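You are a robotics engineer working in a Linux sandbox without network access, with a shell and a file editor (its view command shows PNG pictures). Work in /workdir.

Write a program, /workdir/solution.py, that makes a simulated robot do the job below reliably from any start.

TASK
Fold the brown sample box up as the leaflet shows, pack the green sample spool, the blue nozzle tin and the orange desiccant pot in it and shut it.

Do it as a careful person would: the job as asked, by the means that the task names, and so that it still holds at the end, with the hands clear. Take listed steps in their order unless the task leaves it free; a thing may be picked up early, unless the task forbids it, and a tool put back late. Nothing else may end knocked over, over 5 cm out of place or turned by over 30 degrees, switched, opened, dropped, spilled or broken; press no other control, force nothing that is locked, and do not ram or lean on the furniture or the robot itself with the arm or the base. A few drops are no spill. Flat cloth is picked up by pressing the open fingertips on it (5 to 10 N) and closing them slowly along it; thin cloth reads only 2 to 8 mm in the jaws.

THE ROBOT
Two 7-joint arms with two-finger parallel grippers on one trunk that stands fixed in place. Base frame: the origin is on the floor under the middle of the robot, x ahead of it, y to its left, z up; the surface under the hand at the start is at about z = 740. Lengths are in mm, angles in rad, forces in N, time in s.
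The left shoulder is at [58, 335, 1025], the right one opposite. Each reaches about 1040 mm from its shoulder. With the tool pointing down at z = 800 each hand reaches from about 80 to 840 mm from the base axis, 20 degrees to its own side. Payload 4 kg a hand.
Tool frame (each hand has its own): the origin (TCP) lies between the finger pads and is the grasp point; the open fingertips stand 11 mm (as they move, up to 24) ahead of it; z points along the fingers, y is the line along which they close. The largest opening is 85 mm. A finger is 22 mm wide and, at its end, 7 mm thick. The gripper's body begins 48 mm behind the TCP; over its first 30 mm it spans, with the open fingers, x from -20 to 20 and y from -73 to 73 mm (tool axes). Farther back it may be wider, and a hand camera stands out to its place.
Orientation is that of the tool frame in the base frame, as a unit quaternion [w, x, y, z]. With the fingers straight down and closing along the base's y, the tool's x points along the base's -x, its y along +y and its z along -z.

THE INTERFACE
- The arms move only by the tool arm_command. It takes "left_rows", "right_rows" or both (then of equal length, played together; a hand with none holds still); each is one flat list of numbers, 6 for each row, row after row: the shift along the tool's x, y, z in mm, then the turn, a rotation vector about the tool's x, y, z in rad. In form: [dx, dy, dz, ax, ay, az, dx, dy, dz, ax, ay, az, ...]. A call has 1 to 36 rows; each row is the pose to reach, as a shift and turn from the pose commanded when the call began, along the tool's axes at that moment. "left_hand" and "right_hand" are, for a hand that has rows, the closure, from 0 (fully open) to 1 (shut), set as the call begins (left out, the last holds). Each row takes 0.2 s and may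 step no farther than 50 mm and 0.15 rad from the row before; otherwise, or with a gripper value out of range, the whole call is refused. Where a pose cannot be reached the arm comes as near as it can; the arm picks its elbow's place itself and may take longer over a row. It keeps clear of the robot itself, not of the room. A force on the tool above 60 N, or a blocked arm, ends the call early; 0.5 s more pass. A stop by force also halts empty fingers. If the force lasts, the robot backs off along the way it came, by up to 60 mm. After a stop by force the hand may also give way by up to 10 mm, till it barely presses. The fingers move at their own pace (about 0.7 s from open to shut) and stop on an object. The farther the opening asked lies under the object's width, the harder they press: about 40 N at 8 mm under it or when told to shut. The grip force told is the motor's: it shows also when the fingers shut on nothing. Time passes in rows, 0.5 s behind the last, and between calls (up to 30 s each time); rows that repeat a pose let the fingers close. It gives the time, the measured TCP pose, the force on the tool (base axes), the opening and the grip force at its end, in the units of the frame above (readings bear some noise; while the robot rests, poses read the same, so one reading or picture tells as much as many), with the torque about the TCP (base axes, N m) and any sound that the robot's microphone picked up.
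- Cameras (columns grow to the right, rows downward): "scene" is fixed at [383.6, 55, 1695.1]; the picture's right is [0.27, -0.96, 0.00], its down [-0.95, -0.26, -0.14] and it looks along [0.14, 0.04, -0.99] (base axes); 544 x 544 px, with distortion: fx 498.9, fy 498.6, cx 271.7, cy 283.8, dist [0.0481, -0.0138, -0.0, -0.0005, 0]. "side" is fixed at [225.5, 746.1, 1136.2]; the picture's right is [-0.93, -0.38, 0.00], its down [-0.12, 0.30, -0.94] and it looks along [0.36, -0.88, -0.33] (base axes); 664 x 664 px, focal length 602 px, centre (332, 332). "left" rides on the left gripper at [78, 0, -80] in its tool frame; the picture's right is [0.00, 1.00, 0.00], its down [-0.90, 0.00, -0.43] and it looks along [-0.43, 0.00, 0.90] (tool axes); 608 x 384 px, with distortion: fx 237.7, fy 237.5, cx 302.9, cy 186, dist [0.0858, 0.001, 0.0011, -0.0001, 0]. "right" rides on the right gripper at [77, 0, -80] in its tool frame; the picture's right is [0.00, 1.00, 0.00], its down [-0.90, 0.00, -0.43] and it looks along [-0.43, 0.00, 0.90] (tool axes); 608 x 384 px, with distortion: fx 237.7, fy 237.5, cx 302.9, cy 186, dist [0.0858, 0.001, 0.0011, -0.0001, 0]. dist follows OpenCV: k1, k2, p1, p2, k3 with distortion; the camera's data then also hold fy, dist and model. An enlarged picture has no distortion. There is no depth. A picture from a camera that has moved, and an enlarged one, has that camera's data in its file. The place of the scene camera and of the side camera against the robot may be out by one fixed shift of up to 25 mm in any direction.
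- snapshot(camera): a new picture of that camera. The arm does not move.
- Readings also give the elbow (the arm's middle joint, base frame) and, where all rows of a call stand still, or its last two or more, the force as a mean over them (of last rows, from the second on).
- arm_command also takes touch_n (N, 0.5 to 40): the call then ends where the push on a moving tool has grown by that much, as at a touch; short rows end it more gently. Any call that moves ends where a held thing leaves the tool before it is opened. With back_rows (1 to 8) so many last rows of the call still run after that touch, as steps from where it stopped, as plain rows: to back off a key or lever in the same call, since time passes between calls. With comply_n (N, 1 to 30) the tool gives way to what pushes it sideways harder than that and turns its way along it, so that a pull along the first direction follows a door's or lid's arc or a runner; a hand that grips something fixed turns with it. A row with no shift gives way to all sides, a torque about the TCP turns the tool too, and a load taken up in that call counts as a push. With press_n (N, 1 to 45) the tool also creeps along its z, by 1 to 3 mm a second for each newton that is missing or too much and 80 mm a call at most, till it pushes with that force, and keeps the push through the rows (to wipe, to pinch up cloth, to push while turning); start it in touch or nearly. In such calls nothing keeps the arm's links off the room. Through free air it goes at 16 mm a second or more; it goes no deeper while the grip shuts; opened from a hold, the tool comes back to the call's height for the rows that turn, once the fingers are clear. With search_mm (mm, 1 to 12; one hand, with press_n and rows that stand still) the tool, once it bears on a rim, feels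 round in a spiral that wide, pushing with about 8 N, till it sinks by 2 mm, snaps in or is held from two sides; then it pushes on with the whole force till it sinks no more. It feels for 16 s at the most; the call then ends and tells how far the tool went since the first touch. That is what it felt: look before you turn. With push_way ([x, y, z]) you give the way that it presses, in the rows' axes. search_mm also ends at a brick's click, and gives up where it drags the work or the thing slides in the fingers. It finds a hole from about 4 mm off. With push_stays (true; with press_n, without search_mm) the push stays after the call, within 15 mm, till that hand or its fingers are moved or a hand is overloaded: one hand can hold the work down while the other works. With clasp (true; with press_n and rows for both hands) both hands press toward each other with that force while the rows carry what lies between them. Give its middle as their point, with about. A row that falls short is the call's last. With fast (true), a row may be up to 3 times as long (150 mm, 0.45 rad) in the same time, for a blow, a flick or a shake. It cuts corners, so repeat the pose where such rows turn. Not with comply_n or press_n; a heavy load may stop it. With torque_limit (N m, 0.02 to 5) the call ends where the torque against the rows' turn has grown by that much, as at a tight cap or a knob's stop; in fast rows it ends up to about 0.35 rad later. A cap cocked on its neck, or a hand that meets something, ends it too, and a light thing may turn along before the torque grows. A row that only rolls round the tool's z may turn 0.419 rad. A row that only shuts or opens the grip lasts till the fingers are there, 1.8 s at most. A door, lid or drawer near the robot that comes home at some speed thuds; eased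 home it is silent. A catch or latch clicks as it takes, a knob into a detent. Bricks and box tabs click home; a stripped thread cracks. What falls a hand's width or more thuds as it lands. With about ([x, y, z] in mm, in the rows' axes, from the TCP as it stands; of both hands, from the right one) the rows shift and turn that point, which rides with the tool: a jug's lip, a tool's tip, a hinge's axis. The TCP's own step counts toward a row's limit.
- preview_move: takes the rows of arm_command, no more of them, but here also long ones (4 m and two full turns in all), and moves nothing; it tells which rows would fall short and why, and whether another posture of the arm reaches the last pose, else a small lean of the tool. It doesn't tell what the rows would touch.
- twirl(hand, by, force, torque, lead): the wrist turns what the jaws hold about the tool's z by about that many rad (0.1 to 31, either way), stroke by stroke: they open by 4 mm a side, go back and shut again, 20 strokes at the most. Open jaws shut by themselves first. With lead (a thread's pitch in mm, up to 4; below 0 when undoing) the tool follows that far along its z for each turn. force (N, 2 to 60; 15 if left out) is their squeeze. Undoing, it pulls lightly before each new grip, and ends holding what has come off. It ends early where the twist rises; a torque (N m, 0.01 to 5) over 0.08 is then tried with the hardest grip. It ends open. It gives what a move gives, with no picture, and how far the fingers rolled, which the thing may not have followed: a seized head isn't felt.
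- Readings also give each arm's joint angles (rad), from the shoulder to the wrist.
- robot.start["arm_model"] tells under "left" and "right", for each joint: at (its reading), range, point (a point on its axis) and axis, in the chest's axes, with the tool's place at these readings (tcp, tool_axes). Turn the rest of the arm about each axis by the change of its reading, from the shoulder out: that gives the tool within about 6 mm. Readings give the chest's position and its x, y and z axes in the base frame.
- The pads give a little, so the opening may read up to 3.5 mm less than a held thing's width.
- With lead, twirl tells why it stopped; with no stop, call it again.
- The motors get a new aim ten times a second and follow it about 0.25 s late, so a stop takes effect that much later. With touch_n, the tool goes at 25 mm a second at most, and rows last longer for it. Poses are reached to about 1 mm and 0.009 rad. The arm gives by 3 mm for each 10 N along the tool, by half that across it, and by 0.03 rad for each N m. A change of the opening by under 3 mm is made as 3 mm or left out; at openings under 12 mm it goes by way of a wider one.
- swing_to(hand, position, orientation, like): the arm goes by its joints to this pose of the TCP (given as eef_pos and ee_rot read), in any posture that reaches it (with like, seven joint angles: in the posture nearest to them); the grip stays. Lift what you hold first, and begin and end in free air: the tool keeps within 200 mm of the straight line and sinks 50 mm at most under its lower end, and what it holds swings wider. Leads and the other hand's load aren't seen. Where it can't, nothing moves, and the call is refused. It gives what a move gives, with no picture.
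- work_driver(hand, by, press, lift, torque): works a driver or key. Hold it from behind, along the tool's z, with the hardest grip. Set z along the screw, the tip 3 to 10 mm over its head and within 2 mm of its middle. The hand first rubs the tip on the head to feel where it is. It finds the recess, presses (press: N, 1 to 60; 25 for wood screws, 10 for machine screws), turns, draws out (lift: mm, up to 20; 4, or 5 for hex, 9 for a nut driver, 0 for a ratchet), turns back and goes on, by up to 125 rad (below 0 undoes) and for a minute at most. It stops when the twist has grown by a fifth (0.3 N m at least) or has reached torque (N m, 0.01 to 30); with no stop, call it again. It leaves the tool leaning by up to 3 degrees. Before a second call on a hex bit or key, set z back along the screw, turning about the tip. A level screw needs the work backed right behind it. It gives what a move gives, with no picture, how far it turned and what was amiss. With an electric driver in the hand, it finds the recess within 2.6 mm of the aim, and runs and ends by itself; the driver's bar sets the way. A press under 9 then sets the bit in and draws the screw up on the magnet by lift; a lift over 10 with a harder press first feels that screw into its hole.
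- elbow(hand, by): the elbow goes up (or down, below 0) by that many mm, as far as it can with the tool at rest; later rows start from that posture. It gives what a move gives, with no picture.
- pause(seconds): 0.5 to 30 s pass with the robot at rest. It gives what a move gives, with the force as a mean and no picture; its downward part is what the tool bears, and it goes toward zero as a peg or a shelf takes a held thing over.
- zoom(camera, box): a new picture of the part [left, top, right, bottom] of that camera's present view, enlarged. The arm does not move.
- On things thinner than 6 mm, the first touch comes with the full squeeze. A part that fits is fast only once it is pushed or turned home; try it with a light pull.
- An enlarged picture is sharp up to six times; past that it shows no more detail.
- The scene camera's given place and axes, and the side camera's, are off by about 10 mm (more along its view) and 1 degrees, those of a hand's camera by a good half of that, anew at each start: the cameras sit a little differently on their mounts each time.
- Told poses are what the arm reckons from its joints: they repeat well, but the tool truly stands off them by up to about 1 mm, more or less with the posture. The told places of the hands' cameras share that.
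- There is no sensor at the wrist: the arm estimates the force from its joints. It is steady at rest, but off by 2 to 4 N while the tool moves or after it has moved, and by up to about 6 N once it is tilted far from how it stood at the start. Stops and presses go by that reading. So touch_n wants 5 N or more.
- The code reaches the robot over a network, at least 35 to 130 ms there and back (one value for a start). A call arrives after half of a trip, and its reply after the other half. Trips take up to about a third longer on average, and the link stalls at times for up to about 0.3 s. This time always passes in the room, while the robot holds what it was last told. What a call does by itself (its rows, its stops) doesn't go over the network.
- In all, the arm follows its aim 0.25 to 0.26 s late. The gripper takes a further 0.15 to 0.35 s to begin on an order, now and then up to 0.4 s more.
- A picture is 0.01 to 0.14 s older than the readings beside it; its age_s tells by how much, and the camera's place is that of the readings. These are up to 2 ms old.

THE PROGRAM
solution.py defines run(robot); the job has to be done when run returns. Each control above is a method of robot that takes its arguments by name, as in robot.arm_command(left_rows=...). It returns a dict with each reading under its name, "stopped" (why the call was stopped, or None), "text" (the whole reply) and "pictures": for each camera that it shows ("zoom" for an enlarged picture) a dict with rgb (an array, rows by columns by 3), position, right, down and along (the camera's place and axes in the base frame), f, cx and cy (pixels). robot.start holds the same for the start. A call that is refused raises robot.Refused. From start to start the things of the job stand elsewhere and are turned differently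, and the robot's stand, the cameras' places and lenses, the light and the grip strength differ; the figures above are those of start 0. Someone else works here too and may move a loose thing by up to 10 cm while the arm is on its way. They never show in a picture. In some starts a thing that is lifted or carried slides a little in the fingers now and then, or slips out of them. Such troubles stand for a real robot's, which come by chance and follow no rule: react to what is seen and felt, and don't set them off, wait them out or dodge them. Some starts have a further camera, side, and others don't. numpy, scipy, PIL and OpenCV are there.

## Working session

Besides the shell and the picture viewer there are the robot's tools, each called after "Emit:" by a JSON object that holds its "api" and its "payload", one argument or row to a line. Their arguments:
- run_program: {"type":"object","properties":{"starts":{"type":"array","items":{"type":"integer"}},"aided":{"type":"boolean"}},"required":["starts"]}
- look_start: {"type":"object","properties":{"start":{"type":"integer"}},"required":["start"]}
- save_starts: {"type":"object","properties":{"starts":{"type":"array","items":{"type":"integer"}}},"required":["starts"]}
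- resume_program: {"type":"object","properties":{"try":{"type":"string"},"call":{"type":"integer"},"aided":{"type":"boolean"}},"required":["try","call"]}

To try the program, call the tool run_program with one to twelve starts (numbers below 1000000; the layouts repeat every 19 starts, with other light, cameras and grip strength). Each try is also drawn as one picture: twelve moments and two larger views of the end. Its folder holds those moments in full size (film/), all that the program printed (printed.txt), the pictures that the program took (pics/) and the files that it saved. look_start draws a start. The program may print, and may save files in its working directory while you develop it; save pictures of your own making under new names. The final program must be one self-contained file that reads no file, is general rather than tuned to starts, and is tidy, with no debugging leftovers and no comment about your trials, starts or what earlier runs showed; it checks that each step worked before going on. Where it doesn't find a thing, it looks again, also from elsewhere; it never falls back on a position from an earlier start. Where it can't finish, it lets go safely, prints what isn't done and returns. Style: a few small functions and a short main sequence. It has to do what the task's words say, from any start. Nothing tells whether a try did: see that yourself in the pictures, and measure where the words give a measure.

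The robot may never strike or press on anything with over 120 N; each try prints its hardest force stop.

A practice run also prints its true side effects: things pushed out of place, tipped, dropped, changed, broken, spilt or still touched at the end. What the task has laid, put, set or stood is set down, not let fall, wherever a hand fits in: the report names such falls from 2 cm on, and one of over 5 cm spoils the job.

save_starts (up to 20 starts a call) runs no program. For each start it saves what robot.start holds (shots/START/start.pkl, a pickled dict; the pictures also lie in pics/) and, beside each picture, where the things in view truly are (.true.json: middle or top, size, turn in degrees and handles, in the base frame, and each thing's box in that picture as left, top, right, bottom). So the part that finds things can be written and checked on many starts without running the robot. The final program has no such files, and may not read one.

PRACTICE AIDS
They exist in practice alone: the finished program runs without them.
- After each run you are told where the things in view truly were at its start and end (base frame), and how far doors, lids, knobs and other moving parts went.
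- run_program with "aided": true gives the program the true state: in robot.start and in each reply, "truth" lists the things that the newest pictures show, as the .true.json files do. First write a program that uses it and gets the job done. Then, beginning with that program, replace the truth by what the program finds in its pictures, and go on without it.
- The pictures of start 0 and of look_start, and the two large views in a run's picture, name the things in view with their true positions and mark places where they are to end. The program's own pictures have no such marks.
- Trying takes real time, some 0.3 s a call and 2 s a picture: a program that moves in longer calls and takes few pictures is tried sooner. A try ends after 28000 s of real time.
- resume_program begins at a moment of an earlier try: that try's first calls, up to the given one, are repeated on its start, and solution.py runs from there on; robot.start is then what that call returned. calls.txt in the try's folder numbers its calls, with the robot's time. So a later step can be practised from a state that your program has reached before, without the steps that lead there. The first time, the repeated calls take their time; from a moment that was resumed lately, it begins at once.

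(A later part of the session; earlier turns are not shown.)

```bash
cd /workdir && ls parts dev && wc -l parts/*
```

```text
dev:
__pycache__
brief.sh
build.sh
d_steps_old.py
droptest.py
ends.py
ev_confirm.py
ev_confirm2.py
ev_items.py
ev_moved.py
ev_overhang.py
ev_regress.py
ev_route.py
ev_search.py
ev_seat.py
exp.py
falltest.py
hov.py
hov2.py
lib.py
lk.sh
load.py
logs.sh
looks.py
off.py
prim.py
rect.py
relook.py
replay.py
show.py
shutspy.py
shuttest.py
sol_lid.py
strip.py
sv.py
sv2.py
t_lock.py
traced.sh
tracer.py

parts:
a_geom.py
b_arms.py
c_sight.py
c_zscene.py
d_steps.py
e_main.py
  105 parts/a_geom.py
  231 parts/b_arms.py
  286 parts/c_sight.py
  162 parts/c_zscene.py
  388 parts/d_steps.py
  282 parts/e_main.py
 1454 total
```

```bash
cd /workdir && cat parts/c_sight.py
```

```text
# ---------------------------------------------------------------- the shapes

# Each panel's parent, the way it points from its crease, and its outline, flat, from that crease on.
# The middle panels are given by their right half, the paired ones by the right one.
MIDDLE = {'floor': (None, 90, [(91.5, -69), (91.5, 69)]),
          'front wall': ('floor', -90, [(92.5, -69), (92.5, -110.1)]),
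          'wall top': ('front wall', -90, [(88.3, -110.1), (88, -116.9)]),
          'inner wall': ('wall top', -90, [(88, -116.9), (85.5, -155)]),
          'back wall': ('floor', 90, [(91.3, 69), (91.3, 110.2)]),
          'lid': ('back wall', 90, [(87, 110.2), (87, 238)]),
          'flap': ('lid', 90, [(81.5, 238), (70.5, 270.3)])}
PAIRED = {'side': ('floor', 0, [(91.5, -65.7), (132.3, -65.7), (132.3, 65.7), (91.5, 65.7)]),
          'front ear': ('side', -90, [(94.4, -65.7), (94.4, -117.5), (120, -117.5), (130.3, -97.5), (130.3, -65.7)]),
          'back ear': ('side', 90, [(94.4, 65.7), (94.4, 113.5), (121, 113.5), (130.3, 94), (130.3, 65.7)]),
          'wing': ('lid', 0, [(87, 116.2), (93, 117.5), (100, 123), (113, 141), (119, 153), (119, 219), (87, 231)]),
          'tab': ('inner wall', -90, [(33, -155), (35, -157.6), (65, -157.6), (67, -155)])}
SIDES = {'left': -1, 'right': 1}
PANELS = {name: (parent, way, np.vstack([half, np.flipud(half) * [-1, 1]]))
          for name, (parent, way, half) in MIDDLE.items()}
PANELS.update({f'{hand} {name}': (parent if parent in MIDDLE else f'{hand} {parent}', 90 + side * (way - 90),
                                  np.multiply(outline, [side, 1]))
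               for name, (parent, way, outline) in PAIRED.items() for hand, side in SIDES.items()})


def prism(outline, low, high):
    return np.array([np.column_stack([outline, [z] * len(outline)]) for z in (low, high)])


def folded(bends):
    """The corners of each panel's two faces in the box frame, when the creases are bent by these angles."""
    moves, panels = {None: (np.eye(3), 0)}, {}
    for name, (parent, way, outline) in PANELS.items():
        (axes, shift), root = moves[parent], np.append(outline[0], 1.5)
        turn = cv2.Rodrigues(np.append(unit(way - 90), 0) * np.radians(bends.get(name, 0)))[0]
        axes, shift = moves[name] = axes @ turn, shift + axes @ (root - turn @ root)
        panels[name] = prism(outline, 0, 3) @ axes.T + shift
    return panels


def disc(radius):
    return radius * unit(np.arange(0, 360, 15)).T


def oblong(length, width):
    return np.array([(1, 1), (-1, 1), (-1, -1), (1, -1)]) * [length / 2, width / 2]


# ---------------------------------------------------------------- pictures

GRAIN = 2.          # the size of a pixel in a plan of the table


class Lens:
    """What is learnt about a camera: how far its told place is off, turn and shift, and how it shows the table."""

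    def __init__(self):
        self.error, self.white = np.zeros(6), None


class View:
    """A picture, as its warmth, greenness and light against the table's, and a mask of what is known in it."""

    def __init__(self, picture, lens):
        red, green, blue = cv2.split(np.log(cv2.GaussianBlur(np.float32(picture['rgb']), (0, 0), 0.7) + 6))
        tones = np.dstack([red - blue, green - (red + blue) / 2, green])
        if lens.white is None:
            bright = tones[green > np.percentile(green, 55)]
            lens.white = np.median(bright[bright[:, 0] < np.percentile(bright[:, 0], 60)], axis=0)
        self.picture, self.error, self.tones, self.known = picture, lens.error, tones - lens.white, 0 * green

    def camera(self):
        axes = np.array([self.picture[k] for k in ('right', 'down', 'along')])
        return (self.picture['position'] - [0, 0, TABLE] + self.error[3:] @ axes,
                cv2.Rodrigues(np.radians(self.error[:3]))[0] @ axes)

    def pixels(self, points):
        position, axes = self.camera()
        x, y, depth = np.moveaxis((points - position) @ axes.T, -1, 0)
        x, y = x / np.maximum(depth, 1), y / np.maximum(depth, 1)
        k1, k2, p1, p2, k3 = self.picture.get('dist', [0] * 5)
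        r = np.minimum(x * x + y * y, 3)
        gain = 1 + r * (k1 + r * (k2 + r * k3))
        x, y = x * gain + 2 * p1 * x * y + p2 * (r + 2 * x * x), y * gain + 2 * p2 * x * y + p1 * (r + 2 * y * y)
        return np.stack([self.picture['cx'] + self.picture['f'] * x,
                         self.picture['cy'] + self.picture.get('fy', self.picture['f']) * y], -1)

    def shadow(self, points):
        """The places on the table that these points hide."""
        position = self.camera()[0]
        return (position + (points - position) * position[2] / (position[2] - points[..., 2:]))[..., :2]

    def plan(self, likeness, middle, reach):
        """A likeness, and what is known, laid flat on the table round middle, with x along the rows."""
        steps = GRAIN * np.arange(-(reach // GRAIN), reach // GRAIN + 1)
        x, y = np.meshgrid(middle[0] + steps, middle[1] + steps)
        pixels = self.pixels(np.dstack([x, y, 0 * x]))
        return likeness(*cv2.split(sample(self.tones, pixels))), sample(self.known, pixels)

    def cover(self, frame, solids):
        """A mask of what these solids hide."""
        mask = 0 * self.known
        for corners in solids:
            paint(mask, self.pixels(frame.world(corners)), 1)
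        return mask


def sample(image, pixels):
    return cv2.remap(image, np.float32(pixels), None, cv2.INTER_LINEAR)


def paint(canvas, corners, value):
    hull = cv2.convexHull(np.int32(np.round(corners.reshape(-1, 2) * 16)))
    cv2.fillConvexPoly(canvas, hull, value, shift=4)


def morph(plan, operation, mm):
    size = int(mm / GRAIN) | 1
    return cv2.morphologyEx(plan, operation, cv2.getStructuringElement(cv2.MORPH_ELLIPSE, (size, size)))


def ramp(values, none, full):
    return np.clip((values - none) / (full - none), 0, 1)


def brown(warm, green, light):
    return ramp(warm, 0.14, 0.32) * ramp(warm, 1., 0.8) * ramp(light, -2.2, -1.8)


def blue(warm, green, light):
    return morph(ramp(warm, -0.16, -0.34) * ramp(green, 0.2, 0.1), cv2.MORPH_CLOSE, 38)


def black(warm, green, light):
    grey = ramp(warm, 0.26, 0.12) * ramp(green, 0.26, 0.14)
    return morph(ramp(morph(light * grey, cv2.MORPH_BLACKHAT, 74), 0.25, 0.55), cv2.MORPH_CLOSE, 18)


def dark(warm, green, light):
    return morph(ramp(np.percentile(light, 70) - light, 0.7, 1.), cv2.MORPH_CLOSE, 18)


def white(warm, green, light):
    """Small bright faces with something written on them."""
    face = morph(light, cv2.MORPH_CLOSE, 8)
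    bright = ramp(morph(face, cv2.MORPH_TOPHAT, 46), 0.03, 0.11) * ramp(light, -0.9, -0.6) * ramp(abs(warm), 0.22, 0.14)
    return bright * morph(ramp(face - light, 0.03, 0.08), cv2.MORPH_DILATE, 30)


def lettered(warm, green, light):
    strokes = ramp(morph(light, cv2.MORPH_BLACKHAT, 4), 0.04, 0.08) * ramp(morph(warm, cv2.MORPH_DILATE, 10), 0.3, 0.2)
    return morph(morph(morph(strokes, cv2.MORPH_CLOSE, 8), cv2.MORPH_OPEN, 6), cv2.MORPH_DILATE, 26)


def bare(warm, green, light):
    even = morph(light, cv2.MORPH_GRADIENT, 4) < 0.15
    return np.float32(even & (abs(warm) < 0.14) & (green < 0.1) & (light > -0.55))


def stencil(view, frame, solids, reach):
    """Weights that compare the plan of these solids with a rim round them."""
    half = int(reach // GRAIN)
    inside = np.zeros((2 * half + 1, 2 * half + 1), np.float32)
    for corners in solids:
        paint(inside, (view.shadow(frame.world(corners)) - frame.origin[:2]) / GRAIN + half, 1)
    rim = morph(inside, cv2.MORPH_DILATE, 18) - inside
    return inside / max(inside.sum(), 1) - rim / max(rim.sum(), 1)


def match(view, likeness, solids, middle, stray, yaws):
    """The frame within stray of middle in which the solids best cover the likeness, and how well, up to 1."""
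    reach = max(np.linalg.norm(view.shadow(middle + c) - middle[:2], axis=-1).max() for c in solids) + 30
    plan, known = view.plan(likeness, middle, reach + stray)
    found = []
    for yaw in yaws:
        weights = stencil(view, Frame(*middle[:2], yaw), solids, reach)
        scores = cv2.matchTemplate(plan * (1 - known), weights, cv2.TM_CCORR)
        _, score, _, place = cv2.minMaxLoc(scores)
        found.append((Frame(*middle[:2] + GRAIN * np.subtract(place, len(scores) // 2), yaw), score))
    return max(found, key=lambda entry: entry[1])


def outline_hits(view, frame, panels, reach):
    """Points on the box's outline, the outward normal at each in the picture, and where along it the card ends."""
    def across(image, middles, steps):
        return sample(image, middles[:, None] + normals[:, None] * np.c_[steps])

    points, aheads = [], []
    for corners in panels:
        for a, b in zip(corners.swapaxes(0, 1), np.roll(corners, -1, 1).swapaxes(0, 1)):
            length = np.linalg.norm(b[0] - a[0])
            for t in np.arange(3, length - 2, 5):
                points.append(a + (b - a) * t / length)
                aheads.append(points[-1][0] + (b - a)[0] / length)
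    points = np.array(points)
    faces = view.pixels(frame.world(points))
    normals = unit(bearing(view.pixels(frame.world(aheads)) - faces[:, 0]) + 90).T
    beside = across(view.cover(frame, panels), faces.mean(1), [-5, -3, 3, 5]) @ [0.5, 0.5, -0.5, -0.5]
    normals *= np.sign(beside)[:, None]
    outer = np.arange(len(points)), np.einsum('nfk,nk->nf', faces, normals).argmax(1)
    steps = np.arange(-reach - 1, reach + 1.1, 0.25)
    warm = np.clip(across(view.tones, faces[outer], steps)[..., 0], -0.1, 0.7)
    drop = warm[:, :-8] - warm[:, 8:]
    peak = np.maximum(drop - 0.7 * drop.max(1, keepdims=True), 0)
    ends = peak @ steps[4:-4] / (peak.sum(1) + 1e-9)
    within, beyond = across(view.tones, faces[outer] + normals * ends[:, None], [-3, 3]).transpose(1, 2, 0)
    good = (abs(beside) > 0.9) & (drop.max(1) > 0.12) & (brown(*within) > 0.5) & beyond.any(0)
    return points[outer][good], normals[good], (np.sum(faces[outer] * normals, 1) + ends)[good]


CAMERA_ERROR = np.array([1, 1, 1, 12, 12, 12])      # how far a camera is usually off


def fit_box(views, frame, bends, errors=()):
    """The frame that lays the box's outline on the views; the cameras' errors are fitted with it."""
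    def adopt(guess):
        for error, values in zip(errors, guess[3:].reshape(-1, 6)):
            error[:] = values
        return Frame(*guess[:3])

    def costs(guess):
        box = adopt(guess)
        miss = np.concatenate([np.sum(view.pixels(box.world(points)) * normals, 1) - ends
                               for view, (points, normals, ends) in zip(views, hits)])
        return np.r_[miss / np.hypot(1, 4 * miss / reach) ** 0.75, (guess[:3] - start) / 50,
                     3 * (guess[3:].reshape(-1, 6) / CAMERA_ERROR).ravel()]

    start = np.r_[frame.origin[:2], frame.yaw]
    guess = np.concatenate([start, *errors])
    for reach in (12, 8, 5, 3, 2) if errors else (8, 4, 2):
        hits = [outline_hits(view, adopt(guess), folded(bends).values(), reach) for view in views]
        guess = least_squares(costs, guess).x
    return adopt(guess)


# An item's length, width and height, its place in the box, its likeness from afar and in a hand's shade, its shape.
Item = namedtuple('Item', 'size place far near shape')
SPOOL, TIN, POT = 'green sample spool', 'blue nozzle tin', 'orange desiccant pot'
ITEMS = {TIN: Item((59, 39, 20), (50, 7), blue, blue, prism(oblong(58, 38), 10, 20)),
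         SPOOL: Item((56, 56, 24), (-47, 10), black, dark, prism(disc(28), 0, 24)),
         POT: Item((35, 35, 28), (5, 22), white, lettered, prism(disc(17), 28, 28))}


def bulk(item):
    return [prism(oblong(*item.size[:2]) * 1.1, 0, item.size[2])]


def find_item(view, item, likeness, middle, stray):
    """The item's frame within stray of middle, or None; it is then known in the view."""
    yaws = range(0, 180, 3) if item.size[0] != item.size[1] else [0]
    frame, _ = match(view, likeness, [item.shape], middle, stray, yaws[::4])
    frame, score = match(view, likeness, [item.shape], frame.origin, min(stray, 40), yaws)
    if score > 0.55:
        view.known = np.maximum(view.known, view.cover(frame, bulk(item)))
        return frame


def extent(shares):
    """Where the shares first drop, on either side of their middle."""
    middle = len(shares) // 2
    down, up = (np.argmax(np.r_[half, 0] < 0.8) for half in (shares[middle::-1], shares[middle:]))
    return middle - down, middle + up


def clear_top(view, box, items):
    """The corners of the oblong of table round the flat blank on which nothing but the items stands."""
    view.known = np.max([view.cover(box, folded({}).values())]
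                        + [view.cover(frame, bulk(ITEMS[name])) for name, frame in items.items()], 0)
    plan, known = view.plan(bare, box.origin, 500)
    clear = morph(np.maximum(plan, morph(known, cv2.MORPH_DILATE, 18)), cv2.MORPH_CLOSE, 4)
    clear, middle = cv2.morphologyEx(clear, cv2.MORPH_OPEN, np.ones((31, 31))), len(clear) // 2
    rows = extent(clear[:, middle - 10:middle + 50].mean(1))
    columns = extent(clear[slice(*rows)].mean(0))
    rows = extent(clear[:, slice(*columns)].mean(1))
    return box.origin[:2] + GRAIN * (np.c_[columns, rows] - middle)


def fit_bends(view, frame, bends, aims):
    """The bends, on the way from those given to the aims, with which the box best covers the card."""
    def stage(share):
        return bends | {name: bends.get(name, 0) * (1 - share) + aim * share for name, aim in aims.items()}

    def score(share):
        return np.vdot(card, view.cover(frame, folded(stage(share)).values())) + 100 * share

    card = 2 * brown(*cv2.split(view.tones)) - 1
    return stage(max(np.linspace(0, 1, 13), key=score))
```

```bash
cd /workdir && cat parts/c_zscene.py && cat dev/ev_items.py
```

```text
# ---------------------------------------------------------------- the scene

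class Scene:
    """Where the box and the items are, how the box is folded, and where the table is clear."""

    def __init__(self, arms):
        self.arms, self.lenses = arms, {camera: Lens() for camera in ('scene', *HANDS)}
        self.box = Frame(520, 0, 0)     # the search begins in the middle of the hands' reach
        self.bends, self.top, self.items, self.in_sight, self.stowed = {}, None, {}, {}, set()

    def view(self, camera):
        return View(self.arms.robot.snapshot(camera=camera)['pictures'][camera], self.lenses[camera])

    def close_up(self, wide):
        """The box, enlarged out of the scene camera's view."""
        pixels = wide.pixels(self.box.world(np.vstack([self.corners(), self.corners() * [1, 1, 0]])))
        half = np.clip(np.ptp(pixels, axis=0).max() / 2 + 22, len(wide.known) / 5.7, len(wide.known) / 2 - 1)
        middle = np.clip((pixels.min(0) + pixels.max(0)) / 2, half, len(wide.known) - half)
        reply = self.arms.robot.zoom(camera='scene', box=np.r_[middle - half, middle + half].astype(int).tolist())
        return View(reply['pictures']['zoom'], self.lenses['scene'])

    def hand_views(self, hand, target):
        """Pictures of a place from two spots and from opposite sides, which tell the hand camera's errors."""
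        toward = target[:2] - SHOULDER[hand][:2]
        spot = SHOULDER[hand][:2] + toward * min(1, 580 / np.linalg.norm(toward))
        now, views = self.arms.aim[hand][3], []
        poses = sorted((unwound(hand, np.r_[spot, 260, self.box.yaw + heading, 0, 0]) for heading in (0, 180)),
                       key=lambda pose: abs(pose[3] - now))
        for pose in [poses[0] + [*170 * unit(bearing(PARK[hand][:2] - spot)), 0, 0, 0, 0]] + poses:
            self.arms.move({hand: [pose] * 3}, {hand: 85})
            views.append(self.view(hand))
        self.arms.park(hand)
        return views

    def overview(self):
        """The scene camera's view, with the hands known in it."""
        view = self.view('scene')
        hands = [ball + prism(disc(radius + 5), -radius, radius) for hand, pose in self.arms.aim.items()
                 for ball, radius in zip(arm_balls(hand, pose[None], self.arms.opening(hand))[0], HAND[:, 3])]
        view.known = view.cover(Frame(0, 0, 0), hands)
        return view

    def views(self, target):
        """The overview and, for as long as more are asked for, the hands' views of a place, the fingers known."""
        yield self.overview()
        for hand in HANDS:
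            for view in reversed(self.hand_views(hand, target)):
                height, width = view.known.shape
                view.known[height * 3 // 5:, abs(np.linspace(-1, 1, width)) > 0.28] = 1
                yield view

    def corners(self):
        return np.concatenate(list(folded(self.bends).values()), 1).reshape(-1, 3)

    def sighting(self, view, stray, turn=0, aims={}):
        """The frame, near the box's, in which it best covers the card in this view, and how well."""
        return match(view, brown, folded({**self.bends, **aims}).values(), self.box.origin, stray,
                     self.box.yaw + np.arange(-turn, turn + 1, 4))

    def locate(self, view, stray, turn, aims={}):
        """The box's frame as this view shows it, or None."""
        frame, score = self.sighting(view, stray, turn, aims)
        return fit_box([view], frame, {**self.bends, **aims}) if score > 0.3 else None

    def survey(self):
        """Finds the flat blank, and on it the errors of all cameras; then the items and the clear part of the table."""
        for _ in range(3):
            wide = self.overview()
            rough = self.box = self.locate(wide, 300, 180) or self.box
            close = self.close_up(wide)
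            views = [view for hand in HANDS for view in self.hand_views(hand, rough.world([0, 90, 0]))]
            self.box = self.locate(views[1], 300, 180) or rough
            self.lenses['scene'].error[3:] += wide.camera()[1] @ (self.box.origin - rough.origin)
            self.box = fit_box([close] + views, self.box, {}, [lens.error for lens in self.lenses.values()])
            if all(self.sighting(view, 4)[1] > 0.75 for view in (close, views[2], views[5])):
                items = self.find_items(wide, self.box.world([0, 55, 0])[:2] + [[-400], [400]])
                self.top = clear_top(wide, self.box, items)
                return self.look()
            self.lenses = {camera: Lens() for camera in self.lenses}
        raise Trouble('the flat box is not to be found')

    def find_items(self, view, area=None):
        """The items that stand in the oblong between these corners, or on the clear table and a little to its left."""
        area = self.top + [[-10, -10], [0, 120]] if area is None else area
        middle, size = Frame(*area.mean(0), 0), np.ptp(area, axis=0)
        view.known = np.maximum(view.known, 1 - view.cover(middle, [prism(oblong(*size), 0, 0)]))
        found = {name: find_item(view, item, item.far, middle.origin, size.max() / 2) for name, item in ITEMS.items()}
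        return {name: frame for name, frame in found.items() if frame}

    def search(self, name):
        """Looks again, also with the hands' cameras, for an item that is missing."""
        for view in self.views(self.top.mean(0)):
            found = self.find_items(view)
            if name in found:
                return self.items.setdefault(name, found[name])
        raise Trouble(f'the {name} is not to be found')

    def look(self, aims={}):
        """Finds the box and the items afresh, and how far the creases named in aims have come toward them."""
        for by_hand, wide in enumerate(self.views(self.box.origin)):
            guess = max(({}, aims), key=lambda shape: self.sighting(wide, 130, 24, shape)[1]) if aims else {}
            box = self.locate(wide, 130, 24, guess) or self.locate(wide, 350, 180, guess)
            if box:
                break
        else:
            raise Trouble('the box is not to be found')
        self.box = box
        close = wide if by_hand else self.close_up(wide)
        self.box = fit_box([close], self.box, {**self.bends, **guess})
        if aims:
            self.bends = fit_bends(close, self.box, self.bends, aims)
            self.box = fit_box([close], self.box, self.bends)
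        self.in_sight = {name: frame for name, frame in self.find_items(wide).items()
                         if name not in self.stowed or np.linalg.norm(frame.origin - self.box.origin) < 160}
        self.items = {name: self.box.part(*ITEMS[name].place, 90) for name in self.stowed} | self.in_sight

    def confirm(self, stray=4):
        """Makes sure, with a hand about to come down, that the box is not seen farther than stray from its place."""
        view = self.view('scene')
        if self.sighting(view, 130, 12)[1] > max(self.sighting(view, stray)[1] + 0.1, 0.25):
            raise Trouble('the box has been moved')

    def packed(self, name):
        return name in self.items and all(abs(self.box.local(self.items[name].origin)[:2]) < (75, 52))

    def placed(self, name):
        """Whether the item lies in the tray so that it leaves room for the others and for the lid."""
        (length, width, _), place = ITEMS[name][:2]
        return self.packed(name) and all(abs(self.box.local(self.items[name].origin)[:2] - place) < (8, 18)) and (
            length == width or abs(cos(self.items[name].yaw - self.box.yaw)) < 0.25)

    def balls(self, names):
        """Balls that cover these items."""
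        return [[*self.items[name].world([x, 0, size[2] / 2]), size[1] / 2 + 2] for name in names
                for size in [ITEMS[name].size] for x in np.unique(np.array([-0.7, 0.7]) * (size[0] - size[1]))]

    def obstacles(self, but=None):
        """Balls that cover the loose items, and a huge one for all that stands behind the clear part of the table."""
        loose = [name for name in self.items if name != but and not self.packed(name)]
        return np.array(self.balls(loose) + [[self.top[1, 0] + 9000, 0, 0, 9000]])

    def allows(self, *plans):
        """Whether the robot agrees to these plans; in a scene without arms, steps are only rehearsed."""
        return not self.arms or self.arms.can_follow(*plans)

    def brink(self, point):
        """Whether a finger that feels along the table toward this point might catch on something."""
        (front, right), (_, left) = self.top
        return abs(point[0] - front) < 10 or not right + 32 < point[1] < left - 32

    def passable(self, frames):
        """Whether the box can slide through these frames without running into anything."""
        hull = cv2.convexHull(np.float32(self.corners()[:, :2]))
        (_, right), (back, left) = self.top

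        def room(frame):
            x, y, _ = frame.world(np.c_[hull[:, 0], 0 * hull[:, 0, 0]]).T
            to_items = [-cv2.pointPolygonTest(hull, frame.local(ball[:3])[:2], True) - ball[3]
                        for ball in self.obstacles()[:-1]]
            return np.array([back - x.max(), y.min() - right, left - y.max(), *to_items])

        return np.all([room(frame) for frame in frames] >= np.minimum(room(self.box) - 1, 8))
from looks import *
import json,sys,os
def cases():
    for k in range(38):
        s=pickle.load(open(f'/workdir/shots/{k}/start.pkl','rb')); T={t['name']:t for t in json.load(open(f'/workdir/shots/{k}/pics/000_scene.true.json'))} if 0 else None
        import off
        T=off.true_things(k); L=Lens(); v=View(s['pictures']['scene'],L)
        b=T['brown sample box']; H=Frame(*b['centre'][:2],b['yaw'])
        F,_=match(v,brown,list(folded({}).values()),H.origin,50,H.yaw+np.arange(-2,3)); L.error[3:]=v.camera()[1]@(H.origin-F.origin)
        yield f's{k}',s['pictures']['scene'],L,T,np.array(off.TOPS[k%19],float).reshape(2,2)
    for f in sorted(glob.glob('/workdir/runs/0[89]*/look*.pkl')):
        d,w,c=loadlook(f); L=Lens(); L.error,L.white=d['after']['lenses']['scene']
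        if d['true']: yield f[14:-4],w.picture,L,d['true'],d['after']['top']
if not os.path.exists('/tmp/cases.pkl'): pickle.dump([(a,p,(L.error,L.white),T,top) for a,p,L,T,top in cases()],open('/tmp/cases.pkl','wb'))
rows={n:[] for n in ITEMS}
for tag,p,(e,w),T,top in pickle.load(open('/tmp/cases.pkl','rb')):
    L=Lens(); L.error,L.white=e,w; v=View(p,L); top=top+[[-10,-10],[0,130]]; v.known=1-v.cover(Frame(*top.mean(0),0),[prism(oblong(*np.ptp(top,axis=0)),0,0)])
    for n,item in ITEMS.items():
        if n not in T: continue
        c=np.r_[T[n]['centre'][:2],0]; mid=np.r_[top.mean(0),0]; st=np.ptp(top,axis=0).max()/2
        f=find_item(v,item,item.far,mid,st)
        err=f.origin[:2]-c[:2] if f else np.array([99,99])
        _,false=match(v,item.far,[item.shape],mid,st,range(0,180,12) if 'tin' in n else [0])
        rows[n].append((tag,f.score if f else 0,np.linalg.norm(err),false))
for n,r in rows.items():
    a=np.array([x[1:] for x in r]); print(n,'score min/med',a[:,0].min().round(2),np.median(a[:,0]).round(2),'err med/90',np.median(a[:,1]).round(1),np.percentile(a[:,1],90).round(1),'false max',a[:,2].max().round(2))
    print('  low',[(x[0],round(x[1],2)) for x in sorted(r,key=lambda x:x[1])[:6]]); print('  err',[(x[0],round(x[2])) for x in sorted(r,key=lambda x:-x[2])[:6]]); print('  false',[(x[0],round(x[3],2)) for x in sorted(r,key=lambda x:-x[3])[:3]],[(x[0],round(x[3],2)) for x in sorted(r[38:],key=lambda x:-x[3])[:3]])
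```

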